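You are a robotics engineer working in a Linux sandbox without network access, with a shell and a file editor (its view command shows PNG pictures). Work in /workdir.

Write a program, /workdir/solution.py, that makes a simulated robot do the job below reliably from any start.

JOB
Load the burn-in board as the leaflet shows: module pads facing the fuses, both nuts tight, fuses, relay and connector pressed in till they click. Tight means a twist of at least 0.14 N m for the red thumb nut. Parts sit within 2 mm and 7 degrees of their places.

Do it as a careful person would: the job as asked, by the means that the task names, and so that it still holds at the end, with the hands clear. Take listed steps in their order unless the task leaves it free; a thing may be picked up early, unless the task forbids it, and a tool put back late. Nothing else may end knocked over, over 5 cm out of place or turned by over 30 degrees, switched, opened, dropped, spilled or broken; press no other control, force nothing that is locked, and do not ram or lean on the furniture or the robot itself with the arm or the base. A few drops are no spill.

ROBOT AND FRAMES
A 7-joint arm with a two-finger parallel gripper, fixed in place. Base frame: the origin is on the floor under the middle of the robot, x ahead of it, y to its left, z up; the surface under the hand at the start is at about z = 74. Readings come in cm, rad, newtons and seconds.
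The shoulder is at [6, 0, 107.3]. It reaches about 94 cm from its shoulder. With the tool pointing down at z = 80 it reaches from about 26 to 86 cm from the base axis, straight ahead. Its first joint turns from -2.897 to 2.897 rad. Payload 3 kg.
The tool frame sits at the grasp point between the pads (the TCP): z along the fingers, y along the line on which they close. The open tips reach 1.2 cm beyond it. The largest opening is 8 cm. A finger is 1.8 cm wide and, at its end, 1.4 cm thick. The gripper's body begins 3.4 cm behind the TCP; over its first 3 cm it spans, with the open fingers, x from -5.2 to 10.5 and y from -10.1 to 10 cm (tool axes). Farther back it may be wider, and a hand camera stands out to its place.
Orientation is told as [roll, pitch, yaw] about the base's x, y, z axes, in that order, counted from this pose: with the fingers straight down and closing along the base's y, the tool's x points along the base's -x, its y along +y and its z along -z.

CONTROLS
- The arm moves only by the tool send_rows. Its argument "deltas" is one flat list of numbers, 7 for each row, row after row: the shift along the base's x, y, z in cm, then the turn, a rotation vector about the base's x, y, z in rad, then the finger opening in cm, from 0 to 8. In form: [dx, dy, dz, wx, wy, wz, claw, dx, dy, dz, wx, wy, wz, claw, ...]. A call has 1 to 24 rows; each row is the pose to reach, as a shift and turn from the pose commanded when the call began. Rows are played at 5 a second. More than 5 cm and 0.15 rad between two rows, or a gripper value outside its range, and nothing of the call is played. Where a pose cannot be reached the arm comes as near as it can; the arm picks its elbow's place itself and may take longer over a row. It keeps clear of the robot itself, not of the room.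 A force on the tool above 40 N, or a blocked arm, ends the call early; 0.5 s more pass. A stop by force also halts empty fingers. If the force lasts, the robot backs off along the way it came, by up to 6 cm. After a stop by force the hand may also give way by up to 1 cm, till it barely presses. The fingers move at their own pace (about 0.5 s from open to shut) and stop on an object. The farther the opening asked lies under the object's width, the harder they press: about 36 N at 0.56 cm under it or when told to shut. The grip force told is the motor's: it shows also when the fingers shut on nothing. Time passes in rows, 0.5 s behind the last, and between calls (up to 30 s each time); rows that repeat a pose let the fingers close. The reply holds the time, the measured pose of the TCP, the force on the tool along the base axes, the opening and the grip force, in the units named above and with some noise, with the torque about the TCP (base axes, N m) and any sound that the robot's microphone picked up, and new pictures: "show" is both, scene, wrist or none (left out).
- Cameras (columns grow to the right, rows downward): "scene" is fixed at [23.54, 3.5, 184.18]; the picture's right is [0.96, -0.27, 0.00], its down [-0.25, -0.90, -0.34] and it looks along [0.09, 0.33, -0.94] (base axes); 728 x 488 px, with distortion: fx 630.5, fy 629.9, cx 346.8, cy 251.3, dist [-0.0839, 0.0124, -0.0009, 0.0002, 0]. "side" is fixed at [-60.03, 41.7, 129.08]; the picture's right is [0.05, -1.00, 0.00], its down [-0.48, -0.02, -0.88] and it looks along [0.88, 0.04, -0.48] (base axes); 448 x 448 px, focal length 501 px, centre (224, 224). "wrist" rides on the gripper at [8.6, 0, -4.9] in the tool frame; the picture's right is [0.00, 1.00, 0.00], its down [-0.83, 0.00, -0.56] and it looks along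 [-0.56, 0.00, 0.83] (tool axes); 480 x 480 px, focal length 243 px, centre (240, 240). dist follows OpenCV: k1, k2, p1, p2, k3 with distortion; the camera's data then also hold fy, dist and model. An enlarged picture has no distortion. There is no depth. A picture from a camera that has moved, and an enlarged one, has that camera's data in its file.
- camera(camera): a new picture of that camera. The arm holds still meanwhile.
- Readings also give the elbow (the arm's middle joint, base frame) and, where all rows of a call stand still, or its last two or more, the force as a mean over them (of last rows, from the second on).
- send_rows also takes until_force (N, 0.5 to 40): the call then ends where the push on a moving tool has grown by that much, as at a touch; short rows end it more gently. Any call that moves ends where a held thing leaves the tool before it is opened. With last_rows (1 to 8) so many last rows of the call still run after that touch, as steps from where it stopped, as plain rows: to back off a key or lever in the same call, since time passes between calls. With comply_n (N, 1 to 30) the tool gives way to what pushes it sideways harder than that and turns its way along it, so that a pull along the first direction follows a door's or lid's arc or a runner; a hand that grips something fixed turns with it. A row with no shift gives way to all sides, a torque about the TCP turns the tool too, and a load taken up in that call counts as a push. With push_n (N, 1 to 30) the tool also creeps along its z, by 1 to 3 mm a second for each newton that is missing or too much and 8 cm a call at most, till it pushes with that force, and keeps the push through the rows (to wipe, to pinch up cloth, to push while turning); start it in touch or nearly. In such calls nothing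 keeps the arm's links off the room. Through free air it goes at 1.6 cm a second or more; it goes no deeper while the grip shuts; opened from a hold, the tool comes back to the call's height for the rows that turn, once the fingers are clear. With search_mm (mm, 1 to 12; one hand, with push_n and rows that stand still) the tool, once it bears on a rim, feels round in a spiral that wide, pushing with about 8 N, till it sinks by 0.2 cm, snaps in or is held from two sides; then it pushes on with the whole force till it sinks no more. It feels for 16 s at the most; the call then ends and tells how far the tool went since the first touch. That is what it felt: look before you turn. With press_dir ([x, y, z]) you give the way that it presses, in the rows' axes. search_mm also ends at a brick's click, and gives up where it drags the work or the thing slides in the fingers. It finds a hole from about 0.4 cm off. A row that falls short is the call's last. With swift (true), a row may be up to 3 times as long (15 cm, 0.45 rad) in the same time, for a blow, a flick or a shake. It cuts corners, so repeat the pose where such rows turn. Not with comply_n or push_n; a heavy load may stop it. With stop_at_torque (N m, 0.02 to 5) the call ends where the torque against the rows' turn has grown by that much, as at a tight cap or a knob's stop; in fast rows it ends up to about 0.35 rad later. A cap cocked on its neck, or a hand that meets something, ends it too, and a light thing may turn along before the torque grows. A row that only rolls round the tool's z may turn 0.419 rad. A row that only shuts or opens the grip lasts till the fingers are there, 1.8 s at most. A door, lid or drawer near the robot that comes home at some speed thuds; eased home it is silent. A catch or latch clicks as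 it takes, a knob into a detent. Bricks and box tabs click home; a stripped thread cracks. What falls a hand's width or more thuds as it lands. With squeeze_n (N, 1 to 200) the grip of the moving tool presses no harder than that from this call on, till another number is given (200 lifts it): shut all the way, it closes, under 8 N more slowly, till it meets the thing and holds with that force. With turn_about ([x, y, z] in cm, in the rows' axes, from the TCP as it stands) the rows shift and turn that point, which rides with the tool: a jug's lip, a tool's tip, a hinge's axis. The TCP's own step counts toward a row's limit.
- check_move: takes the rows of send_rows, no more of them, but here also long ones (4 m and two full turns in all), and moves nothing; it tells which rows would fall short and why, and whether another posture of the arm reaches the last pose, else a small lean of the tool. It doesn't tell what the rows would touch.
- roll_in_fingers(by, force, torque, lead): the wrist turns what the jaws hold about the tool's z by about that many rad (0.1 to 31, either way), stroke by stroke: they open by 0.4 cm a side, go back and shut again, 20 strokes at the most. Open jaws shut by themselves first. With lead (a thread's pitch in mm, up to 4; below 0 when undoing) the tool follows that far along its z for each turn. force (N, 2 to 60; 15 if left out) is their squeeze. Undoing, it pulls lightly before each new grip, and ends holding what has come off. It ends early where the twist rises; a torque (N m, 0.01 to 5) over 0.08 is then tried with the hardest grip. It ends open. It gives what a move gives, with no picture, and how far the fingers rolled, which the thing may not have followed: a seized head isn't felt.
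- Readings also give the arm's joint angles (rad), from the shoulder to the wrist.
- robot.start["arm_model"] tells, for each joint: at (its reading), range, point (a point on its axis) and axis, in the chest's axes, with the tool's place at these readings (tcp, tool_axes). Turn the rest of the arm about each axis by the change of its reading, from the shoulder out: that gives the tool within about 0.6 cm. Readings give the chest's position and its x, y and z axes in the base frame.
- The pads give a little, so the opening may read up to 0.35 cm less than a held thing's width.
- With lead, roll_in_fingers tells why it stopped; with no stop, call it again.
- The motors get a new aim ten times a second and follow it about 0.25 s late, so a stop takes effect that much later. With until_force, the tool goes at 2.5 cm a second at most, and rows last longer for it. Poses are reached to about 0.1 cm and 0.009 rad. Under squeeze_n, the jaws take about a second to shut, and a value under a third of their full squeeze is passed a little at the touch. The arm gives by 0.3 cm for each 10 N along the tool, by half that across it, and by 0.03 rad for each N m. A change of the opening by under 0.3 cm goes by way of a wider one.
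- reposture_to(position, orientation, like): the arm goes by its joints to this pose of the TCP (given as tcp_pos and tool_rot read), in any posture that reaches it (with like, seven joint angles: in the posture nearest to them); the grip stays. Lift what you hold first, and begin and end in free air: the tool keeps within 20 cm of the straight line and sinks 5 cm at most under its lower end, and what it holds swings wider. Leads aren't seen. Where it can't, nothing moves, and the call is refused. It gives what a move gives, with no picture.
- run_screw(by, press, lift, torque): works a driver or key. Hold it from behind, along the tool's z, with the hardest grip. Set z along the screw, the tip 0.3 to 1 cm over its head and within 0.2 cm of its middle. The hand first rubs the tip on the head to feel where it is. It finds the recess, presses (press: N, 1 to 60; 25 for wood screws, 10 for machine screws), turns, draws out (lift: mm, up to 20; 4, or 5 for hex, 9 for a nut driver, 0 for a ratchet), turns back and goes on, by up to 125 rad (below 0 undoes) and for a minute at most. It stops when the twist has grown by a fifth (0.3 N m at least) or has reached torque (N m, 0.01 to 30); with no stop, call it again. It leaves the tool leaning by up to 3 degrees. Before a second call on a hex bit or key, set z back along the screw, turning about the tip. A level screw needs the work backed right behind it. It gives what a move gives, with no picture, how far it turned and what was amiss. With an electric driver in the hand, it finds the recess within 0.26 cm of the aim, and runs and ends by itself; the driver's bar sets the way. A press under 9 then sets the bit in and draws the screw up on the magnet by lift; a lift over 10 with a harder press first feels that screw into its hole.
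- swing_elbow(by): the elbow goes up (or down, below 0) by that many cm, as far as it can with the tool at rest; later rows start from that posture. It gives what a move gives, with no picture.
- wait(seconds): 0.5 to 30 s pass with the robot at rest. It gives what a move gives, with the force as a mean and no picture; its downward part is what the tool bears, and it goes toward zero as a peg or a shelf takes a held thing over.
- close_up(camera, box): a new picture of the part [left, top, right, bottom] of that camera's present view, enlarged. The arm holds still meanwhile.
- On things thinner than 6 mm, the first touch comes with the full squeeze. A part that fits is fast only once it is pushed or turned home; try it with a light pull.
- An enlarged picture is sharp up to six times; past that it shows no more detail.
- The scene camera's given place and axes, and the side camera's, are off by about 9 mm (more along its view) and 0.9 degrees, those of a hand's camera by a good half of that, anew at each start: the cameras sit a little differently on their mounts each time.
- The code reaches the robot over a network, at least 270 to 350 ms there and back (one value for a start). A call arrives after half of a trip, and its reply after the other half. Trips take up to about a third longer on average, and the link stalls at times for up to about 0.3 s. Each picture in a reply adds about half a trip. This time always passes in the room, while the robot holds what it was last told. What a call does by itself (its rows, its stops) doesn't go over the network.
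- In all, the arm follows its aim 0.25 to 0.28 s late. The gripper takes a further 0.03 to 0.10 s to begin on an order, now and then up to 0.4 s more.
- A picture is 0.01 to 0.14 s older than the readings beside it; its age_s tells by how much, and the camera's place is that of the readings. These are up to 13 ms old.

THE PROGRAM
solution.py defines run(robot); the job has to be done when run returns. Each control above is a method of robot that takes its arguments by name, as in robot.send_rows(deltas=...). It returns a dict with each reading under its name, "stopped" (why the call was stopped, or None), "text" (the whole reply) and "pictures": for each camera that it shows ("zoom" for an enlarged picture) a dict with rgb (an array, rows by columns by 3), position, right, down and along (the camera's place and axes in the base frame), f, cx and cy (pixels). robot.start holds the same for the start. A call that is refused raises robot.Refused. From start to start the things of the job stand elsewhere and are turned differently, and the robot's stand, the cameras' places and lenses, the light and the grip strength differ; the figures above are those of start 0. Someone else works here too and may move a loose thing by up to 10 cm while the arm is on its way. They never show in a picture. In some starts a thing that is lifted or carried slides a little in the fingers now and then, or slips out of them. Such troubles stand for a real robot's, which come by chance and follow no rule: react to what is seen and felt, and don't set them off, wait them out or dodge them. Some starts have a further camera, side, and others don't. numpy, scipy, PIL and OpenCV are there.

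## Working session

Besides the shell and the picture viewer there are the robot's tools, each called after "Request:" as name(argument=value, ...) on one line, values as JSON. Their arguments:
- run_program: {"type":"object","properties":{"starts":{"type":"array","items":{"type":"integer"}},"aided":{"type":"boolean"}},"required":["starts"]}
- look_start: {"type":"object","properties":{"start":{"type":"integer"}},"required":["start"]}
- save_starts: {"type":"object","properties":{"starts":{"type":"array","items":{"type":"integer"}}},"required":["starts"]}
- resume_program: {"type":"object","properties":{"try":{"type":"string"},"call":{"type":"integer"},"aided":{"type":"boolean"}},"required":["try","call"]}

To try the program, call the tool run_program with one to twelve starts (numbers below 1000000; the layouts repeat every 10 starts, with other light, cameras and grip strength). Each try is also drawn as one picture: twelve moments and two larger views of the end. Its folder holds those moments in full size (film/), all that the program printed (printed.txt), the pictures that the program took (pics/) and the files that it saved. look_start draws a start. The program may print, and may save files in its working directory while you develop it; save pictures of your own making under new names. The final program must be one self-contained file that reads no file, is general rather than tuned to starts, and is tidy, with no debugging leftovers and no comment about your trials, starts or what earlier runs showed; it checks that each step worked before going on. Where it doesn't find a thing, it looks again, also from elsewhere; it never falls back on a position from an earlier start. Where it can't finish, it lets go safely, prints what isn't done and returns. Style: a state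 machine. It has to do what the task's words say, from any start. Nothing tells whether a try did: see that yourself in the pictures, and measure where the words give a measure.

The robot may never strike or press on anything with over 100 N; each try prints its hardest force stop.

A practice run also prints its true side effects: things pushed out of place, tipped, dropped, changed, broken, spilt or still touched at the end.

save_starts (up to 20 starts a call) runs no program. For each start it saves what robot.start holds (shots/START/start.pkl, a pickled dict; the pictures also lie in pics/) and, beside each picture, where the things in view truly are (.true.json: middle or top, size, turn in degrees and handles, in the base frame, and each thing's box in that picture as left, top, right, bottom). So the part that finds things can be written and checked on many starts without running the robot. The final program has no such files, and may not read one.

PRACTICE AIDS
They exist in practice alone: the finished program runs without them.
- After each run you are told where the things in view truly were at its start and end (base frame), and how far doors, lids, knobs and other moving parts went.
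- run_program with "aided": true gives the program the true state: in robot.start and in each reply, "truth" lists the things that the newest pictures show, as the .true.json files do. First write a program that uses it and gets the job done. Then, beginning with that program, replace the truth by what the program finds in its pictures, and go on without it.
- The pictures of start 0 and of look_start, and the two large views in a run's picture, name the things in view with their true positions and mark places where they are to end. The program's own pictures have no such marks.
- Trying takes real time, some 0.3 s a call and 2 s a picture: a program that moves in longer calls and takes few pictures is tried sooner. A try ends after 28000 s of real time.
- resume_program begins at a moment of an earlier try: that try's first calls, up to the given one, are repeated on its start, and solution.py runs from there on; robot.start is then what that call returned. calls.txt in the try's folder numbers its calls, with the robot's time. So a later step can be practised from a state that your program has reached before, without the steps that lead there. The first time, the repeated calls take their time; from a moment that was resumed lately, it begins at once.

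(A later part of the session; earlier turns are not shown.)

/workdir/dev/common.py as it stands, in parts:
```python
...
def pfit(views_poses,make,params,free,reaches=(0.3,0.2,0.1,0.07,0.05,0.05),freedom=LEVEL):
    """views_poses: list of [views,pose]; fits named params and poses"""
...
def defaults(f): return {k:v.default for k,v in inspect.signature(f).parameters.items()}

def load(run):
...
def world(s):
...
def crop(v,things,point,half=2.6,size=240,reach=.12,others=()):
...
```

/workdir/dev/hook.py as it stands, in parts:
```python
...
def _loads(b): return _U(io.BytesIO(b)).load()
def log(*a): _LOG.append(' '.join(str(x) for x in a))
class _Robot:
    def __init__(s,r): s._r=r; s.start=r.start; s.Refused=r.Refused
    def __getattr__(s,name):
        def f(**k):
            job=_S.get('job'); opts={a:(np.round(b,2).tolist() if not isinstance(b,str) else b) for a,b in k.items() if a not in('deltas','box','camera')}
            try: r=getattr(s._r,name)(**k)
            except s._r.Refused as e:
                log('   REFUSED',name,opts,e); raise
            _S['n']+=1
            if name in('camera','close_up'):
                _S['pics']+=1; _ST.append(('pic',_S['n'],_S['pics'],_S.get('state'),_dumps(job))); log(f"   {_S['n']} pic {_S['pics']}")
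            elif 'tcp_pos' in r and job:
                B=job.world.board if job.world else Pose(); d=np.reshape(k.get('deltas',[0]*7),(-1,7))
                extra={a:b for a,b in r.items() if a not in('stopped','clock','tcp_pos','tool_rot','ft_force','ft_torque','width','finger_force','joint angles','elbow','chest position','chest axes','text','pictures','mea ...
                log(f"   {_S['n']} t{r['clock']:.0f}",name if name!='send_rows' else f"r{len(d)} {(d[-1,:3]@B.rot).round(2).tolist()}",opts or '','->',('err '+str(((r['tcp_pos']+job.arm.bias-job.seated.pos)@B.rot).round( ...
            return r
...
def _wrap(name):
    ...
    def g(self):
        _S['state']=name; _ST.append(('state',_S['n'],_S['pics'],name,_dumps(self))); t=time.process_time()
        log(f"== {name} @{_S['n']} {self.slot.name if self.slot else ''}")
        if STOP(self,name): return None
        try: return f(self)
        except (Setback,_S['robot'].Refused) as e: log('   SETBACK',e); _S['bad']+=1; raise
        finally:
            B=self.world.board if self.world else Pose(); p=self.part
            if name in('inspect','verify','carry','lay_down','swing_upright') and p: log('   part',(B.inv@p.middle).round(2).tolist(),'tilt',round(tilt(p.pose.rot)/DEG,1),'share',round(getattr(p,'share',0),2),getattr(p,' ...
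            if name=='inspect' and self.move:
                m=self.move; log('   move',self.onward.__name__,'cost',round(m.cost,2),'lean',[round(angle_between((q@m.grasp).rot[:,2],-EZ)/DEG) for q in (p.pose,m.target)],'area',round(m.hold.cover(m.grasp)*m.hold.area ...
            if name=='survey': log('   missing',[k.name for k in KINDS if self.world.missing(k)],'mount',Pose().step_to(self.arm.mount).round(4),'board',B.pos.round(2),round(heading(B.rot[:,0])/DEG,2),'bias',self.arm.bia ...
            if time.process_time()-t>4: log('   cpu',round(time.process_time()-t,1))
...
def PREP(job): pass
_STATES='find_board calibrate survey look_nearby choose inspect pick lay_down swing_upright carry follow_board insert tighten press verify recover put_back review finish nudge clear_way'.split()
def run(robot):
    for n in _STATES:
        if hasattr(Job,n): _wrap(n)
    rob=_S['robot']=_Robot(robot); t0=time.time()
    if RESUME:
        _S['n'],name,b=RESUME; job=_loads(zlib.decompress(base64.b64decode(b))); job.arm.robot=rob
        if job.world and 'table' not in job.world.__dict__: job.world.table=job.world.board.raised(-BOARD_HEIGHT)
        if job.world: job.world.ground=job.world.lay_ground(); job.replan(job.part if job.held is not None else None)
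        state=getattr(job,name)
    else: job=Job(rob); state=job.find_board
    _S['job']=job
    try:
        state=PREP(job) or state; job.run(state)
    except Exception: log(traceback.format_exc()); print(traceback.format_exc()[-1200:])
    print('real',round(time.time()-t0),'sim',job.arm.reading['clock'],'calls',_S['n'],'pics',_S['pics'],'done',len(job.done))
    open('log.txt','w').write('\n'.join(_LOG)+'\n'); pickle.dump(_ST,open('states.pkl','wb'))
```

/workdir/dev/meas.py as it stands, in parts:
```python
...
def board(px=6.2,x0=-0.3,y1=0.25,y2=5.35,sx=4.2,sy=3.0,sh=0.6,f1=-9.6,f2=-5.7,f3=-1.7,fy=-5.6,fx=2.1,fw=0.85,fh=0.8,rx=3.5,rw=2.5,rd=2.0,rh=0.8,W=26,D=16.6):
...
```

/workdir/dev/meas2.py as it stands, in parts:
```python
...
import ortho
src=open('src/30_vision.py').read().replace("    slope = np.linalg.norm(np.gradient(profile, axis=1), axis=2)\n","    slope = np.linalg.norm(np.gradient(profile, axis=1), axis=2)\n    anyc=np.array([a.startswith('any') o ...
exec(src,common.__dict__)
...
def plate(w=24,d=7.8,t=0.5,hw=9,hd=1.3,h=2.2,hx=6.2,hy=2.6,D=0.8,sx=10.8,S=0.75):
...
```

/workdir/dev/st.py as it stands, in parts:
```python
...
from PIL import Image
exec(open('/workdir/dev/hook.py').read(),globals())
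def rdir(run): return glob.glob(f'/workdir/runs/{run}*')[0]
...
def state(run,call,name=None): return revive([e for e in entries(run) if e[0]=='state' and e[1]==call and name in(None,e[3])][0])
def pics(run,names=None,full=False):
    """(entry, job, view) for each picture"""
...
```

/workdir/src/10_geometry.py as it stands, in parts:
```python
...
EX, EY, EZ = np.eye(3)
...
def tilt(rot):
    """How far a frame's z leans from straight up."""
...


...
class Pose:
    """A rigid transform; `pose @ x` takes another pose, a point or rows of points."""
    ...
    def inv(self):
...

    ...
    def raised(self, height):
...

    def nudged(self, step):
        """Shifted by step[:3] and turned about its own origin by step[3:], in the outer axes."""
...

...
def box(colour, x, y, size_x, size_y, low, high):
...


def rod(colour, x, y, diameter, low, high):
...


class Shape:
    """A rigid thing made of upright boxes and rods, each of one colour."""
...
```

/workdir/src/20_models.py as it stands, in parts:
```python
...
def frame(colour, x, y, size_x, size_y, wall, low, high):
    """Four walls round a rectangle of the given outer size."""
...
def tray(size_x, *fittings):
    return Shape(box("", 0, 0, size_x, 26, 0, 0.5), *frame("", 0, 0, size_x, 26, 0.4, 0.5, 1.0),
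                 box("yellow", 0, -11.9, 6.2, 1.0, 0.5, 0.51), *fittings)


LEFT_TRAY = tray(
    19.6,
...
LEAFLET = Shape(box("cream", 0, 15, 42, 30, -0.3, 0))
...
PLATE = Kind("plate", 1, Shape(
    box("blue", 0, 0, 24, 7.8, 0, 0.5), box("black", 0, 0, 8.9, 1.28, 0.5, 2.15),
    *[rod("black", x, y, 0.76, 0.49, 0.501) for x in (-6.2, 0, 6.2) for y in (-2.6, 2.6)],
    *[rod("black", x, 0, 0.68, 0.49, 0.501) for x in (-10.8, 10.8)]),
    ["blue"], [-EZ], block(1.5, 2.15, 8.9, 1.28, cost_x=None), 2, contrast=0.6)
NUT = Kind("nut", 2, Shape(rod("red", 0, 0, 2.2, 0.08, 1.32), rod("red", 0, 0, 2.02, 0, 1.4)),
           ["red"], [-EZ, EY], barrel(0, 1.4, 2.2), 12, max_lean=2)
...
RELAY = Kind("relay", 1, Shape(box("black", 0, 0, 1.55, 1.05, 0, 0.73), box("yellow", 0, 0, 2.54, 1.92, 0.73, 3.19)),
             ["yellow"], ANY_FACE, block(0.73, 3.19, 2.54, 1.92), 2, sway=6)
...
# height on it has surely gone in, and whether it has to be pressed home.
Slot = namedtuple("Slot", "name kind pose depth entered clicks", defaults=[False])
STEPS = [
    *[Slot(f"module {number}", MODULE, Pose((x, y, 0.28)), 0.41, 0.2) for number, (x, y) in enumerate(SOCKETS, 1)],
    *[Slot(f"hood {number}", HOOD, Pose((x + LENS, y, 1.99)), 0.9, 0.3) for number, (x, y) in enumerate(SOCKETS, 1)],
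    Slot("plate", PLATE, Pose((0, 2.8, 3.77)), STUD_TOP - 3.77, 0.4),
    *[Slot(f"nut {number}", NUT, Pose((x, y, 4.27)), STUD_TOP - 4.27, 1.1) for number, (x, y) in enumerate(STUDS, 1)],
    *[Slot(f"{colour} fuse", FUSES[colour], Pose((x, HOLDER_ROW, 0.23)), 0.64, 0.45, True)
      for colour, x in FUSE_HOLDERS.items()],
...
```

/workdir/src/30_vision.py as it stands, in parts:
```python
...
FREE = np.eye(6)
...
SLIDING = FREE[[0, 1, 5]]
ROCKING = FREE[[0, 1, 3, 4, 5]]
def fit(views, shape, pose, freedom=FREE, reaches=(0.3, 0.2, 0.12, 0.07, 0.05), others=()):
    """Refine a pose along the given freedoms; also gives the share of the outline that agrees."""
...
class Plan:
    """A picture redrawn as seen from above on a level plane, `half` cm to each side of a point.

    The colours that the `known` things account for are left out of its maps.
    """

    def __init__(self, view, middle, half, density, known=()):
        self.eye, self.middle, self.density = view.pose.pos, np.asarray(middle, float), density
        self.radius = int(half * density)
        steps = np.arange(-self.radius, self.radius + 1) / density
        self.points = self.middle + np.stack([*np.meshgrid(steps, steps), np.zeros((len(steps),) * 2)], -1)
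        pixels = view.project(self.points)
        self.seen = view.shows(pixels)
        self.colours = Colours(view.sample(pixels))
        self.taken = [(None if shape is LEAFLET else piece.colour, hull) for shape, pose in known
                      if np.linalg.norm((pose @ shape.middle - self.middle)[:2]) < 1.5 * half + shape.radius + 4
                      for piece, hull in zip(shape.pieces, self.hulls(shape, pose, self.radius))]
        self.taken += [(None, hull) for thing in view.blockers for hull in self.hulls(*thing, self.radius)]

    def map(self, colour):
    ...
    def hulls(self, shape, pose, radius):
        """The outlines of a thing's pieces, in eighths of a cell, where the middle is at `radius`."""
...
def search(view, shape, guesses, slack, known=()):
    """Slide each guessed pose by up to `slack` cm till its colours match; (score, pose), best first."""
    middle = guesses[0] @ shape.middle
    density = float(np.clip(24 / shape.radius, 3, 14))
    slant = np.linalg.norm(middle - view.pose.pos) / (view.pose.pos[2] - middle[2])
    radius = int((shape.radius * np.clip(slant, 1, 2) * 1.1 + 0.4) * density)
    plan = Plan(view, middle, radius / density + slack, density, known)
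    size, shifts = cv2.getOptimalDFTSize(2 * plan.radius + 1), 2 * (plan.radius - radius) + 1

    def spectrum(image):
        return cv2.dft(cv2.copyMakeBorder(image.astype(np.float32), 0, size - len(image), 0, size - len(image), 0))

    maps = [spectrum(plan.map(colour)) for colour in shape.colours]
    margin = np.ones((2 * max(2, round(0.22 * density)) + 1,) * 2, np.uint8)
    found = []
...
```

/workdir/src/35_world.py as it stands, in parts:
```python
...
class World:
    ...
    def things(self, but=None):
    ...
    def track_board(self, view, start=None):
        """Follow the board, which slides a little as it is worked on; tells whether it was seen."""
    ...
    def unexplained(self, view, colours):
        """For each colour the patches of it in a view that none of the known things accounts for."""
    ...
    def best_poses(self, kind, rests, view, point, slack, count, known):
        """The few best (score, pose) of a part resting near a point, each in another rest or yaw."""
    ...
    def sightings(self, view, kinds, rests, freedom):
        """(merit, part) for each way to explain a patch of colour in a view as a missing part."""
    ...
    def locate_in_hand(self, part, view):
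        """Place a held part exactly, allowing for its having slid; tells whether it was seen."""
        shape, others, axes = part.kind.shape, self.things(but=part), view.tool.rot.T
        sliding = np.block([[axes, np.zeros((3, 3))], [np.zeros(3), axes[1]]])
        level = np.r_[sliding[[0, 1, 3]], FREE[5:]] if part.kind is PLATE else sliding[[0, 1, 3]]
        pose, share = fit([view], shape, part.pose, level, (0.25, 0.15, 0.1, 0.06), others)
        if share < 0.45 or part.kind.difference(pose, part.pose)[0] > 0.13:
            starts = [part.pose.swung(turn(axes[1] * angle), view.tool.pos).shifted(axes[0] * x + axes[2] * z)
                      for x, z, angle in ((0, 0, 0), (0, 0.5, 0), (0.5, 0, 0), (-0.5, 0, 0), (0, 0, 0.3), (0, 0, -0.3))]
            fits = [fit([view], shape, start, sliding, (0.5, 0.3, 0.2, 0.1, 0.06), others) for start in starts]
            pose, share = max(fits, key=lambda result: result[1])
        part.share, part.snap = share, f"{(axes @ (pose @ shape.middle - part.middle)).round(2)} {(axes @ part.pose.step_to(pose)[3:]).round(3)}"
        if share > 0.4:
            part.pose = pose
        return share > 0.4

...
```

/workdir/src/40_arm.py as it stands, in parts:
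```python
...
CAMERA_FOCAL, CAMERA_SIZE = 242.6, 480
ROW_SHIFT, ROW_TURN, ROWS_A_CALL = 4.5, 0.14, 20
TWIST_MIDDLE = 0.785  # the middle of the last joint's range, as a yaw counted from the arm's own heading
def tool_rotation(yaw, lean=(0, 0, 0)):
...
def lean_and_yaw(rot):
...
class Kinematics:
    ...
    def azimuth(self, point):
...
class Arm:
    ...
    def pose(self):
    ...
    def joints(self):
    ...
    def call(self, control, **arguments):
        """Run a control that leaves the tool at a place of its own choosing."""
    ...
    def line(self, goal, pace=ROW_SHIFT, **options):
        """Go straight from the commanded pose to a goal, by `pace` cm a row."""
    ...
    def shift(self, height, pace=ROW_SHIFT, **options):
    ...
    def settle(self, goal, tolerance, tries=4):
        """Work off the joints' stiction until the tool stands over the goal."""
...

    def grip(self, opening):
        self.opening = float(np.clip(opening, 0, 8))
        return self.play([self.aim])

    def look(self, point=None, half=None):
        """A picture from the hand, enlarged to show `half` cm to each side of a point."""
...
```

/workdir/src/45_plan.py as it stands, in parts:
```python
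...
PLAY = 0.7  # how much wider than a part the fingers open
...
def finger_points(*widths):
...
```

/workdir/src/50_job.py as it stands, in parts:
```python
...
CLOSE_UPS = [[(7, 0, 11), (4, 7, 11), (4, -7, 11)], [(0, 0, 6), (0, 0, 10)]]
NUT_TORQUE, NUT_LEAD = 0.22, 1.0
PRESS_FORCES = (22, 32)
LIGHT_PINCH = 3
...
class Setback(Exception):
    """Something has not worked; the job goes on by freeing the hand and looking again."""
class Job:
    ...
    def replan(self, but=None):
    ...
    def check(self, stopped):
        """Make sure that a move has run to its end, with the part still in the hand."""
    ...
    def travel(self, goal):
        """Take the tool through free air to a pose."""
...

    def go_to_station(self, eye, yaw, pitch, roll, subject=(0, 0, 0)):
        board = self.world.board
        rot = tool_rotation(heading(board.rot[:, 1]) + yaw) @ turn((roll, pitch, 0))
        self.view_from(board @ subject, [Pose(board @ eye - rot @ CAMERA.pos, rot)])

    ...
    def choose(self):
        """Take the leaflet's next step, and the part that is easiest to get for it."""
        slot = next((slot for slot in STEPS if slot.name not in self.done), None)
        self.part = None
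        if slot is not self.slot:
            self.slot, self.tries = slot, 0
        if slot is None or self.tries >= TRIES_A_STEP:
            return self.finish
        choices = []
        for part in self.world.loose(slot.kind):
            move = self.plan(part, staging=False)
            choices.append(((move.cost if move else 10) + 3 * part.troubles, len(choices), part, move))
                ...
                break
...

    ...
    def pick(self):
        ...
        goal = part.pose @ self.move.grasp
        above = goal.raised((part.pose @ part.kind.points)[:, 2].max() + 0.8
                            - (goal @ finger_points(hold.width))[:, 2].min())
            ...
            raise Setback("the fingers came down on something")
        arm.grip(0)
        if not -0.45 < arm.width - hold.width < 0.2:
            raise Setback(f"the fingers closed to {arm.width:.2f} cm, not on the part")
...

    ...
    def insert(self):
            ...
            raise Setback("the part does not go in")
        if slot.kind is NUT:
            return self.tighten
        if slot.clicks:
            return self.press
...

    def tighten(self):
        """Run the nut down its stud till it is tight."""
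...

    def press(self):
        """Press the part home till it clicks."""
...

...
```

```bash
cd /workdir; sed -n '/== inspect @316/,$p' runs/016*/log.txt | cut -c1-330 | head -80; cat runs/016*/printed.txt | cut -c1-900 | tail -40
```

```text
== inspect @316 nut 1
   317 t575 r10 [36.68, -11.9, -1.39]  -> [36.8, -9.02, 9.91] F [-0.4, 0.3, -0.4] w 7.97  
   318 pic 78
   319 t577 r3 [6.84, -1.49, -4.96]  -> [43.49, -10.63, 4.99] F [0.4, -0.3, -0.5] w 7.97  
   320 pic 79
   part [43.53, -10.6, -0.72] tilt 0.0 share 0.84 0.02 0.069
   move carry cost 0.0 lean [0, 0] area 0.58 tool [43.53, -10.6, -0.02] [-10.8, 2.8, 5.67]
== pick @320 nut 1
   321 t581 r3 [-0.05, 0.02, -1.55]  -> [43.47, -10.61, 3.53] F [0.1, 0.4, -0.6] w 2.94  
   322 t582 r2 [0.02, 0.0, -1.51]  -> [43.47, -10.59, 1.99] F [-1.0, 0.3, 0.3] w 2.94  
   323 t584 r4 [0.0, 0.0, -1.71] {'until_force': 4} -> [43.57, -10.64, 0.35] F [0.2, -0.7, 0.3] w 2.94  
   324 t585 r3 [0.0, 0.0, -0.42] {'until_force': 3} -> [43.62, -10.61, -0.13] F [1.1, 0.5, -0.5] w 2.94  
   325 t586 r1 [0.0, 0.0, 0.0]  -> [43.61, -10.61, -0.13] F [-0.0, -0.0, 0.2] w 2.13  
   326 t588 r3 [0.0, 0.0, 2.0]  -> [43.51, -10.57, 1.87] F [0.0, -0.2, 0.7] w 2.13  
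== carry @326 nut 1
   327 t593 r17 [-54.29, 13.33, 7.92]  -> [-10.92, 2.98, 9.63] F [0.3, 0.5, -0.7] w 2.13  
   328 t594 r2 [0.0, 0.0, -1.5]  -> [-10.72, 2.8, 8.25] F [-0.4, -0.4, 0.1] w 2.13  
   329 pic 80
   part [-10.8, 2.96, 7.66] tilt 3.8 share 0.97 [-0.01 -0.02  0.  ] [-0.    -0.062  0.   ] board 0.92 [ 0.05 -0.23]
== insert @329 nut 1
   330 t598 r3 [-0.01, -0.13, -1.17] {'until_force': 5} -> err [0.08, 0.04, 1.46] F [0.4, -0.1, -0.5] w 2.13  
   331 t599 r1 [-0.06, -0.03, 0.03]  -> err [-0.02, -0.03, 1.47] F [-0.4, -0.0, -1.4] w 2.13  
   332 t601 r9 [0.0, 0.0, -1.67] {'until_force': 5} -> err [-0.05, 0.02, 0.66] F [-0.8, -0.1, 0.6] w 2.11 stopped in row 7: TOUCH 
== tighten @332 nut 1
   333 t670 roll_in_fingers {'by': 31, 'lead': 1.0, 'torque': 0.22} -> err [-0.07, 0.07, 0.64] F [0.0, -0.0, 0.1] w 3.42  {'fingers rolled': 21.118, 'strokes': 8}
   334 t738 roll_in_fingers {'by': 31, 'lead': 1.0, 'torque': 0.22} -> err [-0.14, 0.06, 0.45] F [0.1, -0.1, 0.0] w 3.29  {'fingers rolled': 18.85, 'strokes': 7}
   335 t805 roll_in_fingers {'by': 31, 'lead': 1.0, 'torque': 0.22} -> err [-0.22, 0.03, 0.41] F [-0.0, -0.3, -0.2] w 3.38  {'fingers rolled': 18.85, 'strokes': 7}
   336 t869 roll_in_fingers {'by': 31, 'lead': 1.0, 'torque': 0.22} -> err [-0.4, 0.04, 0.4] F [0.5, 0.4, -0.1] w 3.34  {'fingers rolled': 15.708, 'strokes': 6}
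   337 t904 roll_in_fingers {'by': 31, 'lead': 1.0, 'torque': 0.22} -> err [-0.14, 0.08, 0.45] F [0.2, 0.1, -0.1] w 3.36 the twist at the wrist rose to the torque asked for {'fingers rolled': 4.468, 'strokes': 4}
   338 t905 r1 [0.0, 0.0, 0.0]  -> [-10.93, 2.82, 6.02] F [-0.3, -0.1, -0.0] w 2.89  
   339 t907 r5 [0.0, 0.0, 5.5]  -> [-10.99, 2.86, 11.63] F [-0.5, -0.4, 0.4] w 2.89  
== verify @339 nut 1
   340 pic 81
   part [-10.81, 2.59, 4.97] tilt 0.0 share 0.98 [-0.01 -0.21  0.  ] board 0.97 [-0.03 -0.16]
== choose @340 nut 1
== inspect @340 nut 2
   341 t911 r8 [25.01, -12.64, -1.48]  -> [14.19, -9.67, 10.06] F [-0.1, 0.8, 0.1] w 7.99  
   342 pic 82
   343 t914 r3 [0.63, -5.99, -5.09]  -> [15.02, -15.83, 4.86] F [-0.1, 0.6, -0.7] w 7.99  
   344 pic 83
   part [15.02, -16.68, -0.72] tilt 0.0 share 0.86 0.01 0.045
   move lay_down cost 3.36 lean [9, 9] area 0.53 tool [15.02, -16.63, 0.11] [48.07, -6.66, 0.11]
== pick @344 nut 2
   345 t918 r2 [0.13, -0.87, -1.32]  -> [15.08, -16.62, 3.65] F [-1.1, -0.0, -0.1] w 2.94  
   346 t919 r2 [-0.02, -0.0, -1.51]  -> [14.98, -16.66, 2.23] F [-0.2, 0.1, -1.0] w 2.94  
   347 t921 r4 [0.0, 0.0, -1.82] {'until_force': 4} -> [14.93, -16.6, 0.31] F [-0.1, 0.3, -0.3] w 2.94  
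   348 t922 r2 [0.0, 0.0, -0.25] {'until_force': 3} -> [14.94, -16.62, 0.05] F [0.0, -0.2, 0.7] w 2.94  
   349 t923 r1 [0.0, 0.0, 0.0]  -> [14.94, -16.63, 0.05] F [0.2, -0.0, -0.0] w 2.12  
   350 t925 r3 [0.0, 0.0, 2.0]  -> [14.95, -16.67, 2.06] F [0.5, 0.6, 0.6] w 2.12  
== lay_down @350 nut 2
   351 t928 r13 [33.05, 9.97, 1.02]  -> [48.09, -6.7, 3.03] F [0.3, -0.5, -0.5] w 2.12  
   352 pic 84
   353 t931 r5 [-0.03, 0.06, -2.46] {'until_force': 3} -> [47.9, -6.59, 0.59] F [-0.6, -0.7, -0.4] w 2.12  
   354 t932 r1 [0.11, -0.04, -0.01]  -> [48.12, -6.55, 0.57] F [-0.3, 0.8, 0.3] w 2.12  
   355 t934 r11 [0.0, 0.0, -1.5] {'until_force': 2} -> [48.05, -6.59, 0.08] F [0.2, -0.9, -0.5] w 2.12 stopped in row 6: TOUCH 
   356 t935 r1 [0.0, 0.0, 0.0]  -> [48.05, -6.59, 0.09] F [0.0, -0.1, 0.2] w 2.92  
   357 t937 r5 [0.0, 0.0, 5.5]  -> [48.09, -6.69, 5.48] F [-0.6, -0.9, 0.0] w 2.92  
   part [48.04, -6.65, -0.71] tilt 0.2 share 0.81 [-0.07 -0.02  0.01] [ 0.    -0.094 -0.   ] board 0.97 [-0.03 -0.16]
== choose @357 nut 2
== inspect @357 nut 2
   358 t939 r3 [3.49, 6.0, 4.47]  -> [51.43, -0.49, 9.8] F [-0.2, -0.6, -0.5] w 7.99  
   359 pic 85
   360 t940 r3 [-3.47, -6.09, -4.92]  -> [48.07, -6.84, 5.15] F [0.6, -0.4, 0.4] w 7.99  
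   361 pic 86
   part [48.04, -6.72, -0.72] tilt 0.0 share 0.91 0.00 0.056
   move carry cost 0.0 lean [0, 0] area 0.58 tool [48.04, -6.72, -0.02] [10.8, 2.8, 5.67]
== pick @361 nut 2
   362 t944 r2 [-0.01, -0.01, -1.6]  -> [48.01, -6.84, 3.55] F [1.1, 0.0, -0.1] w 2.97  
   363 t945 r2 [0.01, 0.04, -1.52]  -> [47.99, -6.66, 2.01] F [0.6, -0.5, -0.3] w 2.97  
   364 t947 r4 [0.0, 0.0, -1.73] {'until_force': 4} -> [48.06, -6.75, 0.25] F [0.5, -0.6, -0.8] w 2.97  
   365 t948 r2 [0.0, 0.0, -0.32] {'until_force': 3} -> [48.08, -6.75, -0.05] F [0.5, 1.2, -0.7] w 2.97  
   366 t949 r1 [0.0, 0.0, 0.0]  -> [48.08, -6.76, -0.05] F [-0.1, -0.1, 0.4] w 2.12  
   367 t951 r3 [0.0, 0.0, 2.0]  -> [48.13, -6.75, 2.01] F [-0.4, 0.8, 0.3] w 2.12  
== carry @367 nut 2
   368 t954 r10 [-37.24, 9.51, 7.92]  -> [10.76, 2.87, 9.97] F [0.3, 0.5, -0.1] w 2.12  
   369 t955 r2 [0.0, 0.0, -1.5]  -> [10.82, 2.86, 8.4] F [0.5, -0.2, 0.4] w 2.12  
   370 pic 87
   part [10.8, 2.88, 7.7] tilt 5.4 share 0.9 [-0.06 -0.01  0.  ] [-0.    -0.097  0.   ] board 0.72 [ 0.  -0.2]
== insert @370 nut 2
   371 t957 r3 [-0.0, -0.09, -1.24] {'until_force': 5} -> err [0.11, 0.0, 2.17] F [0.3, -0.5, 1.5] w 2.12 stopped in row 3: TOUCH 
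width: 3.38
finger_force: 0.0
joint angles: [0.962, 0.555, -0.426, 2.077, 0.377, 0.627, 2.072]
elbow: [22.14, 16.73, 130.11]
chest position: [0.02, 0.03, 107.3]
chest axes: [[1.0, 0.0, 0.0], [0.0, 1.0, 0.0], [0.0, 0.0, 1.0]]
fingers rolled: 18.85
strokes: 7
clock: 868.9
tcp_pos: [55.7, 29.11, 81.44]
tool_rot: [-0.031, -0.026, -1.799]
ft_force: [0.8, 0.1, -0.9]
mean force: [0.39, -0.47, -0.09]
ft_torque: [0.0, 0.0, 0.05]
width: 3.34
finger_force: 0.1
joint angles: [0.951, 0.555, -0.414, 2.072, 0.379, 0.63, 2.073]
elbow: [22.0, 16.72, 130.38]
chest position: [0.02, 0.03, 107.3]
chest axes: [[1.0, 0.0, 0.0], [0.0, 1.0, 0.0], [0.0, 0.0, 1.0]]
fingers rolled: 15.708
strokes: 6
clock: 904.2
tcp_pos: [55.74, 28.85, 81.49]
tool_rot: [-0.019, 0.035, -0.11]
ft_force: [-1.3, 0.3, 0.3]
mean force: [0.07, -0.19, -0.14]
ft_torque: [0.04, -0.01, -0.01]
width: 3.36
finger_force: 0.0
joint angles: [0.56, 0.504, -0.035, 2.091, 0.038, 0.586, 0.607]
elbow: [25.49, 11.68, 131.03]
chest position: [0.02, 0.03, 107.3]
chest axes: [[1.0, 0.0, 0.0], [0.0, 1.0, 0.0], [0.0, 0.0, 1.0]]
fingers rolled: 4.468
strokes: 4
stopped: the twist at the wrist rose to the torque asked for
nut 2: stopped in row 3: the force on the tool changed by as much as was asked; the commanded pose now lies on the row's line, as far along as the tool got
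nut 2: stopped in row 3: the force on the tool changed by as much as was asked; the commanded pose now lies on the row's line, as far along as the tool got
real 1753 sim 997.8 calls 397 pics 92 done 14
```

View /workdir/pics/a.png

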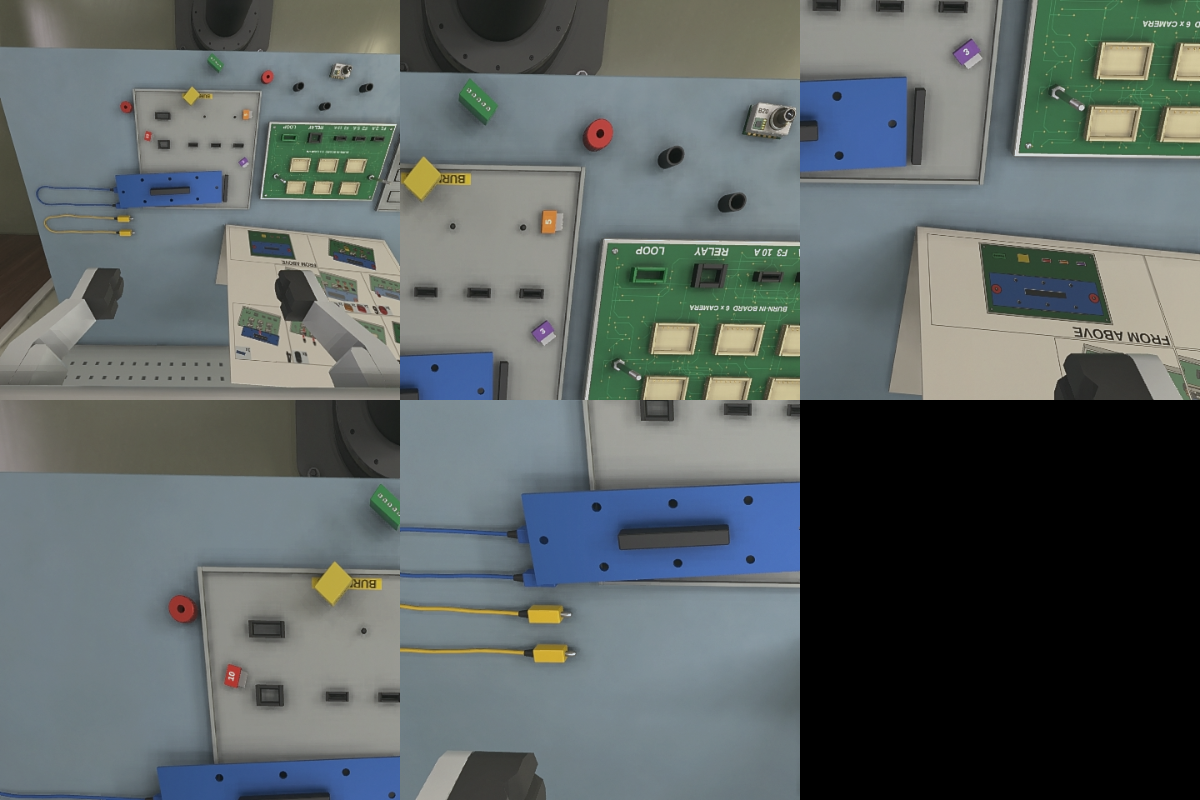

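```bash
cd /workdir; ls runs/016*/ runs/016*/film; python3 - <<'E'
import json,glob
for f in sorted(glob.glob('/workdir/shots/7/pics/*true.json')):
    d=json.load(open(f)); print(f,[ (t.get('name'),t['centre']) for t in d['things']])
E
```

```text
runs/016_start27/:
calls.txt
film
film.png
log.txt
pics
printed.txt
solution.py
states.pkl

runs/016_start27/film:
00_0s.png
01_21s.png
02_77s.png
03_101s.png
04_142s.png
05_192s.png
06_270s.png
07_335s.png
08_467s.png
09_581s.png
10_918s.png
11_998s.png
/workdir/shots/7/pics/000_scene.true.json [('camera module', [48.2, 58.6, 75.3]), ('lens hood', [38.8, 59.0, 74.9]), ('camera module', [35.4, 49.6, 75.3]), ('lens hood', [35.1, 33.8, 74.9]), ('camera module', [34.8, 17.6, 75.3]), ('lens hood', [65.9, 44.8, 74.9]), ('camera module', [44.7, 39.3, 75.8]), ('lens hood', [37.7, 23.2, 74.9]), ('camera module', [55.4, 59.9, 75.3]), ('lens hood', [41.2, 15.7, 74.9]), ('camera module', [51.4, 36.8, 75.8]), ('lens hood', [37.7, 9.6, 74.9]), ('hold-down plate', [59.4, -16.7, 76.5]), ('red thumb nut', [36.1, 3.1, 74.7]), ('red thumb nut', [42.0, -25.5, 74.7]), ('purple blade fuse', [53.1, 0.0, 74.8])]
/workdir/shots/7/pics/000_side.true.json [('camera module', [48.2, 58.6, 75.3]), ('lens hood', [38.8, 59.0, 74.9]), ('camera module', [35.4, 49.6, 75.3]), ('lens hood', [35.1, 33.8, 74.9]), ('camera module', [34.8, 17.6, 75.3]), ('lens hood', [65.9, 44.8, 74.9]), ('camera module', [44.7, 39.3, 75.8]), ('lens hood', [37.7, 23.2, 74.9]), ('camera module', [55.4, 59.9, 75.3]), ('lens hood', [41.2, 15.7, 74.9]), ('camera module', [51.4, 36.8, 75.8]), ('lens hood', [37.7, 9.6, 74.9]), ('hold-down plate', [59.4, -16.7, 76.5]), ('red thumb nut', [36.1, 3.1, 74.7]), ('red thumb nut', [42.0, -25.5, 74.7]), ('purple blade fuse', [53.1, 0.0, 74.8])]
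/workdir/shots/7/pics/000_wrist.true.json [('camera module', [48.2, 58.6, 75.3]), ('lens hood', [38.8, 59.0, 74.9]), ('camera module', [35.4, 49.6, 75.3]), ('lens hood', [35.1, 33.8, 74.9]), ('camera module', [34.8, 17.6, 75.3]), ('lens hood', [65.9, 44.8, 74.9]), ('camera module', [44.7, 39.3, 75.8]), ('lens hood', [37.7, 23.2, 74.9]), ('camera module', [55.4, 59.9, 75.3]), ('lens hood', [41.2, 15.7, 74.9]), ('camera module', [51.4, 36.8, 75.8]), ('lens hood', [37.7, 9.6, 74.9]), ('hold-down plate', [59.4, -16.7, 76.5]), ('red thumb nut', [36.1, 3.1, 74.7]), ('red thumb nut', [42.0, -25.5, 74.7]), ('purple blade fuse', [53.1, 0.0, 74.8])]
```

```bash
cd /workdir; grep -A0 -E "^   part" runs/016*/log.txt | grep -E "\] \[" | cut -c1-150; cat > dev/t20.py <<'E'
from st import *
S=[v for e,j,v in pics('016',['survey'])]; j=state('016',33); W=j.world
for rests,fr in ((1,SLIDING),(None,SLIDING),(None,ROCKING)):
  for i,v in enumerate(S):
    if not v.wide and i>6:
        P=W.unexplained(v,['yellow'])['yellow']
        if rests==1: print(i,[((W.board.inv@p.middle).round(1).tolist(),round(p.area,1)) for p in P])
        for m,p in W.sightings(v,[RELAY],rests,fr): print('   ',i,rests,round(m,2),(W.board.inv@p.middle).round(1),round(tilt(p.pose.rot),2))
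for i,pt in ((7,(29.5,-12.3,0)),(10,(29.5,-12.3,0))):
    for k in (W.things(),[]): print([(round(s,2),(W.board.inv@p.pos).round(1)) for s,p in W.best_poses(RELAY,RELAY.rests[:1],S[i],W.board@pt,3,3,k)])
E
cd dev; python3 t20.py
```

```text
   part [-6.45, 5.39, 3.46] tilt 0.5 share 0.7 [-0.12 -0.02  0.  ] [ 0.   -0.01 -0.  ] board 0.88 [-0.   -0.04]
   part [-0.38, 5.57, 3.56] tilt 0.3 share 0.59 [-0.02 -0.03  0.  ] [0.    0.003 0.   ] board 0.85 [-0.    0.02]
   part [5.57, 5.47, 3.34] tilt 0.5 share 0.61 [-0.08 -0.01 -0.  ] [ 0.     0.009 -0.   ] board 0.81 [0.01 0.01]
   part [-6.61, 0.23, 3.56] tilt 0.8 share 0.62 [ 0.   -0.03  0.  ] [-0.     0.013 -0.   ] board 0.87 [ 0.03 -0.09]
   part [-0.14, 0.1, 3.13] tilt 0.1 share 0.72 [-0.07 -0.01  0.31] [-0.    -0.002  0.   ] board 0.88 [ 0.03 -0.13]
   part [5.86, 0.23, 3.33] tilt 0.1 share 0.67 [-0.05 -0.01 -0.  ] [0.    0.001 0.   ] board 0.86 [ 0.05 -0.15]
   part [-6.28, 5.49, 5.42] tilt 1.1 share 0.86 [-0.08 -0.02  0.  ] [ 0.    -0.021  0.   ] board 0.86 [ 0.05 -0.13]
   part [-0.17, 5.34, 5.23] tilt 0.2 share 0.83 [-0.01 -0.03 -0.  ] [-0.     0.003  0.   ] board 0.81 [ 0.03 -0.14]
   part [6.15, 5.49, 5.49] tilt 1.7 share 0.69 [-0.06 -0.02  0.  ] [-0.    -0.024 -0.   ] board 0.93 [ 0.03 -0.16]
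   part [-6.21, 0.38, 5.33] tilt 0.8 share 0.94 [-0.06 -0.02  0.  ] [-0.    -0.015  0.   ] board 0.87 [ 0.02 -0.12]
   part [-0.31, 0.26, 5.21] tilt 0.5 share 0.97 [-0.02 -0.02  0.  ] [ 0.    -0.009  0.   ] board 0.85 [ 0.02 -0.11]
   part [6.18, 0.11, 5.21] tilt 0.4 share 0.84 [-0.03 -0.02  0.  ] [-0.    -0.007 -0.   ] board 0.94 [ 0.04 -0.09]
   part [0.03, 2.89, 8.09] tilt 0.2 share 0.69 [-0.   -0.02 -0.  ] [-0.     0.001  0.001] board 0.76 [ 0.06 -0.1 ]
   part [-10.8, 2.96, 7.66] tilt 3.8 share 0.97 [-0.01 -0.02  0.  ] [-0.    -0.062  0.   ] board 0.92 [ 0.05 -0.23]
   part [48.04, -6.65, -0.71] tilt 0.2 share 0.81 [-0.07 -0.02  0.01] [ 0.    -0.094 -0.   ] board 0.97 [-0.03 -0.16]
   part [10.8, 2.88, 7.7] tilt 5.4 share 0.9 [-0.06 -0.01  0.  ] [-0.    -0.097  0.   ] board 0.72 [ 0.  -0.2]
   part [10.88, 2.82, 7.8] tilt 4.9 share 0.91 [-0.03 -0.02  0.  ] [-0.    -0.082 -0.   ] board 0.71 [-0.01 -0.18]
7 [([30.1, -12.2, -0.4], 1.0), ([29.8, -14.5, -0.4], 0.8)]
8 []
9 [([30.1, -12.2, -0.4], 1.0), ([29.8, -14.4, -0.4], 0.9)]
10 [([46.9, 18.3, -0.4], 5.1), ([46.9, 14.3, -0.4], 4.8), ([49.9, 18.2, -0.4], 0.1)]
    10 1 0.12 [46.8 18.   0.2] 0.0
    10 1 0.15 [46.7 18.2  0.2] 0.0
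    10 1 0.23 [46.7 18.4  0.2] 0.0
    10 1 0.15 [46.6 14.   0.2] 0.0
    10 1 0.14 [46.5 13.9  0.2] 0.0
    10 1 0.14 [46.5 13.8  0.2] 0.0
    10 None 0.12 [46.8 18.   0.2] 0.0
    10 None 0.15 [46.7 18.2  0.2] 0.0
    10 None 0.18 [47.3 18.6 -0.2] 1.57
    10 None 0.15 [46.6 14.   0.2] 0.0
    10 None 0.14 [46.5 13.9  0.2] 0.0
    10 None 0.2 [47.3 14.6 -0.2] 1.57
    10 None 0.2 [46.5 17.9  0. ] 0.44
    10 None 0.29 [46.6 17.9 -0. ] 0.51
    10 None 0.18 [47.2 18.3 -0.3] 1.66
    10 None 0.22 [46.5 13.9  0. ] 0.45
    10 None 0.23 [46.6 14.  -0. ] 0.48
    10 None 0.17 [47.3 14.5 -0.3] 1.69
[(0.37, array([ 30. , -13.1,  -0.9])), (0.34, array([ 29.9, -13.1,  -0.9])), (0.29, array([ 29.9, -13.1,  -0.9]))]
[(0.78, array([ 30. , -13.1,  -0.9])), (0.57, array([ 29.9, -13.1,  -0.9])), (0.55, array([ 30.3, -13.1,  -0.9]))]
[(0.0, array([ 32.4, -15.2,  -0.9])), (0.0, array([ 32.4, -15.2,  -0.9])), (0.0, array([ 32.4, -15.2,  -0.9]))]
[(0.0, array([ 32.4, -15.2,  -0.9])), (0.0, array([ 32.4, -15.2,  -0.9])), (0.0, array([ 32.4, -15.2,  -0.9]))]
```

```bash
cd /workdir; python3 - <<'E'
import re
def sub(f,a,b,n=1):
    s=open(f).read(); assert s.count(a)>=1,(f,a); open(f,'w').write(s.replace(a,b) if n==0 else s.replace(a,b,n))
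V='src/30_vision.py'
sub(V,'''        self.taken = [(None if shape is LEAFLET else piece.colour, hull) for shape, pose in known
                      if np.linalg.norm((pose @ shape.middle - self.middle)[:2]) < 1.5 * half + shape.radius + 4
                      for piece, hull in zip(shape.pieces, self.hulls(shape, pose, self.radius))]
''','''        self.taken = [(None if shape is LEAFLET else piece.colour, hull) for shape, pose in known
                      if np.linalg.norm((pose @ shape.middle - self.middle)[:2]) < 1.5 * half + shape.radius + 4
                      for piece, hull in zip(shape.pieces, self.hulls(shape, pose, self.radius))
                      if labels or piece is not LABEL]
''')
sub(V,'''    The colours that the `known` things account for are left out of its maps.
    """

    def __init__(self, view, middle, half, density, known=()):''','''    The colours that the `known` things account for are left out of its maps; without `labels`,
    those of the trays' labels are kept, since a part may stand on one.
    """

    def __init__(self, view, middle, half, density, known=(), labels=True):''')
sub(V,"plan = Plan(view, middle, radius / density + slack, density, known)","plan = Plan(view, middle, radius / density + slack, density, known, labels=False)")
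M='src/20_models.py'
sub(M,'''    return Shape(box("", 0, 0, size_x, 26, 0, 0.5), *frame("", 0, 0, size_x, 26, 0.4, 0.5, 1.0),
                 box("yellow", 0, -11.9, 6.2, 1.0, 0.5, 0.51), *fittings)


LEFT''','''    return Shape(box("", 0, 0, size_x, 26, 0, 0.5), *frame("", 0, 0, size_x, 26, 0.4, 0.5, 1.0), LABEL, *fittings)


LABEL = box("yellow", 0, -11.9, 6.2, 1.0, 0.5, 0.51)
LEFT''')
sub(M,'''Slot = namedtuple("Slot", "name kind pose depth entered clicks", defaults=[False])
''','''Slot = namedtuple("Slot", "name kind pose depth entered clicks", defaults=[False])
# A turn of a nut up to a torque.  The plate rocks on the hoods, so the nuts are drawn up in turns.
Twist = namedtuple("Twist", "name nut torque")
''')
sub(M,'''    *[Slot(f"{colour} fuse"''','''    Twist("seating nut 2", "nut 2", 0.06), Twist("tightening nut 1", "nut 1", 0.2), Twist("tightening nut 2", "nut 2", 0.2),
    *[Slot(f"{colour} fuse"''')
W='src/35_world.py'
sub(W,'''        level = np.r_[sliding[[0, 1, 3]], FREE[5:]] if part.kind is PLATE else sliding[[0, 1, 3]]
''','''        level = np.r_[sliding[[0, 1, 3]], FREE[5:]] if part.kind is PLATE else sliding[:2] if part.kind is NUT else sliding[[0, 1, 3]]
''')
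A='src/40_arm.py'
sub(A,'''    def grip(self, opening):''','''    def roll(self, angle, opening, **options):
        """Set the fingers, then turn the tool about the vertical; gives the reason for a stop, or None."""
        start, self.opening = self.aim, opening
        angles = np.linspace(0, angle, int(abs(angle) / ROW_ROLL) + 2)
        self.call("send_rows", deltas=[float(value) for yaw in angles for value in (0, 0, 0, 0, 0, yaw, opening)], **options)
        if not self.reading["stopped"]:
            self.aim = start.nudged(FREE[5] * angle)
        return self.reading["stopped"]

    def grip(self, opening):''')
sub(A,"ROW_SHIFT, ROW_TURN, ROWS_A_CALL = 4.5, 0.14, 20","ROW_SHIFT, ROW_TURN, ROW_ROLL, ROWS_A_CALL = 4.5, 0.14, 0.41, 20")
J='src/50_job.py'
sub(J,"NUT_TORQUE, NUT_LEAD = 0.22, 1.0\n","""NUT_LEAD = 0.1
NUT_GRIP, NUT_OPENING = 1.45, 3.0  # the TCP's height over a nut's foot, and the opening that clears the nut
WRIST_RANGE = (-3.3, 1.7)  # the part of the last joint's range that is used to spin a nut
""")
sub(J,'''            return self.finish
        choices = []''','''            return self.finish
        if isinstance(slot, Twist):
            return self.tighten
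        choices = []''')
sub(J,'''        if slot.kind is NUT:
            return self.tighten
''','''        if slot.kind is NUT:
            return self.run_down
''')
s=open(J).read()
a=s.index('    def tighten(self):'); b=s.index('    def press(self):')
s=s[:a]+'''    def nut_gap(self, nut, seat):
        """See how far a nut stands over its seat."""
        view = self.arm.look(nut.middle, 5.5)
        self.world.track_board(view)
        seat, others = self.world.board @ seat, self.world.things(but=nut)
        start = Pose(np.r_[seat.pos[:2], nut.pose.pos[2]], seat.rot)
        nut.pose, share = fit([view], NUT.shape, start, FREE[2:3], (0.5, 0.3, 0.15, 0.07), others)
        print("gap", round(nut.pose.pos[2] - seat.pos[2], 3), share)
        if share < 0.4:
            raise Setback("the nut does not sit on its stud")
        return nut.pose.pos[2] - seat.pos[2]

    def run_down(self):
        """Spin the nut down its stud, stroke by stroke, till it all but touches the plate."""
        arm, nut = self.arm, self.part
        nut.pose, self.held = arm.pose @ self.held, None
        arm.grip(NUT_OPENING)
        for _ in range(6):
            gap = self.nut_gap(nut, self.slot.pose)
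            if gap < 0.07:
                self.check(arm.shift(4.5, 1.5))
                return self.verify
            angle = min((gap - 0.02) / NUT_LEAD * 2 * np.pi, 25)
            strokes = int(angle / np.ptp(WRIST_RANGE)) + 1
            for stroke in range(strokes):
                self.check(arm.roll(arm.joints[6] - WRIST_RANGE[0], NUT_OPENING))
                foot = nut.pose.pos - EZ * NUT_LEAD * angle / (2 * np.pi) * (stroke + 1) / strokes
                arm.settle(Pose(foot + EZ * NUT_GRIP, tool_rotation(lean_and_yaw(arm.pose.rot)[1])), 0.12, tries=2)
                if arm.roll(-angle / strokes, 0, stop_at_torque=0.12):
                    break
            arm.grip(NUT_OPENING)
        raise Setback("the nut does not run down")

    def tighten(self):
        """Turn a nut on till the twist has risen to the step's torque."""
        arm, nut = self.arm, self.done[self.slot.nut]
        rot = tool_rotation(arm.kinematics.azimuth(nut.middle) + 1.2)
        arm.opening = NUT_OPENING
        self.replan()
        self.travel(Pose(nut.pose.pos + EZ * (NUT_GRIP + 3), rot))
        self.nut_gap(nut, self.world.board.inv @ nut.pose)
        self.come_down(Pose(nut.pose.pos + EZ * NUT_GRIP, rot), 1.6)
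        reading = arm.call("roll_in_fingers", by=15, lead=10 * NUT_LEAD, torque=self.slot.torque)
        print(reading["text"])
        self.check(arm.shift(4.5, 1.5))
        if "torque asked" not in (reading["stopped"] or ""):
            raise Setback("the nut is not tight yet")
        self.nut_gap(nut, self.world.board.inv @ nut.pose)
        self.done[self.slot.name] = nut
        return self.choose

'''+s[b:]
a=s.index('        above = goal.raised((part.pose @ part.kind.points)'); b=s.index('        arm.grip(0)\n')
s=s[:a]+'''        height = (part.pose @ part.kind.points)[:, 2].max() + 0.8 - (goal @ finger_points(hold.width))[:, 2].min()
        self.replan()
        arm.opening = hold.width + PLAY
        self.travel(goal.raised(height + 1.5))
        self.come_down(goal, height)
'''+s[b:]
s=s.replace('''    def go_to_station(self''','''    def come_down(self, goal, height):
        """Line the open fingers up at a height over a pose, and lower them to it by feel."""
        arm, above = self.arm, goal.raised(height)
        self.check(arm.line(above, 1.0))
        arm.settle(above, 0.08)
        if not arm.shift(goal.pos[2] + 0.3 - arm.pose.pos[2], 0.5, until_force=4):
            arm.shift(goal.pos[2] - arm.pose.pos[2] - 0.05, 0.2, until_force=3)
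        if arm.pose.pos[2] - goal.pos[2] > 0.25:
            raise Setback("the fingers came down on something")

    def go_to_station(self''')
open(J,'w').write(s)
H='dev/hook.py'
sub(H,'''log(f"== {name} @{_S['n']} {self.slot.name if self.slot else ''}")''','''log(f"== {name} @{_S['n']} {self.slot.name if self.slot else ''} w{time.time()-_S['t0']:.0f}")''')
sub(H,"t0=time.time()\n","t0=_S['t0']=time.time()\n")
sub(H,"'w',r['width'],","'w',r['width'],*(('Tz',r['ft_torque'][2],'q7',r['joint angles'][6]) if _S['state'] in('run_down','tighten') else ()),")
sub(H,"insert tighten press verify","insert run_down tighten press verify")
sub(H,"def log(*a): _LOG.append(' '.join(str(x) for x in a))","def log(*a): _LOG.append(' '.join(str(x) for x in a))\ndef print(*a): log('   >',*a); builtins.print(*[str(x)[-300:] for x in a])")
sub(H,"d[-1,:3]@B.rot).round(2).tolist()}\"","d[-1,:3]@B.rot).round(2).tolist()}\"+(f' yaw {d[-1,5]:.1f}' if abs(d[-1,5])>.2 else '')")
E
cd dev; python3 t20.py | head -8; cat > t21.py <<'E'
from st import *
for e,j,v in pics('016',['carry','verify'],True):
    if j.slot.kind is NUT:
        p=j.part
        if e[3]=='carry':
            p.pose=v.tool@j.held; print(j.world.locate_in_hand(p,v),p.share,p.snap)
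        else:
            seat=j.world.board@j.slot.pose; q,s=fit([v],NUT.shape,seat,FREE[2:3],(.5,.3,.15,.07),j.world.things(but=p)); print('gap',q.pos-seat.pos,s)
E
python3 t21.py
```

```text
7 [([30.1, -12.2, -0.4], 1.0), ([29.8, -14.5, -0.4], 0.8)]
    7 1 0.9 [ 29.9 -13.1   0.7] 0.0
    7 1 0.9 [ 29.9 -13.1   0.7] 0.0
8 []
9 [([30.1, -12.2, -0.4], 1.0), ([29.8, -14.4, -0.4], 0.9)]
    9 1 0.87 [ 29.9 -13.1   0.7] 0.0
    9 1 0.86 [ 29.9 -13.1   0.7] 0.0
10 [([46.9, 18.3, -0.4], 5.1), ([46.9, 14.3, -0.4], 4.8), ([49.9, 18.2, -0.4], 0.1)]
True 0.7428571428571429 [-0.   -0.03  0.  ] [-0. -0. -0.]
gap [ 0.     0.    -0.342] 0.33766233766233766
True 0.9619047619047619 [ 0.1  -0.02 -0.11] [-0.    -0.039  0.   ]
True 0.616822429906542 [-0.03 -0.01 -0.  ] [-0.  0.  0.]
```

```bash
cd /workdir/dev; cat > t21.py <<'E'
from st import *
G=[];I=[]
for e,j,v in pics('016',['carry','lay_down'],True):
    if j.slot.kind is NUT:
        p=j.part; pose=v.tool@j.held
        pose,s=fit([v],NUT.shape,pose,FREE[:2],others=j.world.things(but=p)); G.append([[v],pose]); I.append(crop(v,[(NUT.shape,pose)],pose@NUT.shape.middle,1.8,400)); print(s,tilt(pose.rot))
def nut(d=2.2,d2=2.02,h=1.4,b=.08,b2=.08,lo=0.,bore=.66): return Shape(rod('red',0,0,d,lo+b2,h-b),rod('red',0,0,d2,lo,h),rod('metal',0,0,bore,-.001,h+.001))
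pfit(G,nut,defaults(nut),['d','h','lo','bore'],freedom=FREE[:2])
cv2.imwrite('../pics/a.png',np.hstack(I)[...,::-1])
E
python3 t21.py
```

```text
0.7129629629629629 0.005024385981116257
0.5643564356435643 0.006514069847059541
0.42592592592592593 0.0037511091134505405
0.5779816513761468 0.004890792707335515
{'d': 2.192, 'h': 1.527, 'lo': 0.121, 'bore': 0.648} med 0.0084 share 0.93 [(array([55.689, 28.618, 82.42 ]), -150.47), (array([ 45.885, -29.975,  77.03 ]), -119.74), (array([55.445,  7.182, 82.459]), -60.25)]
```

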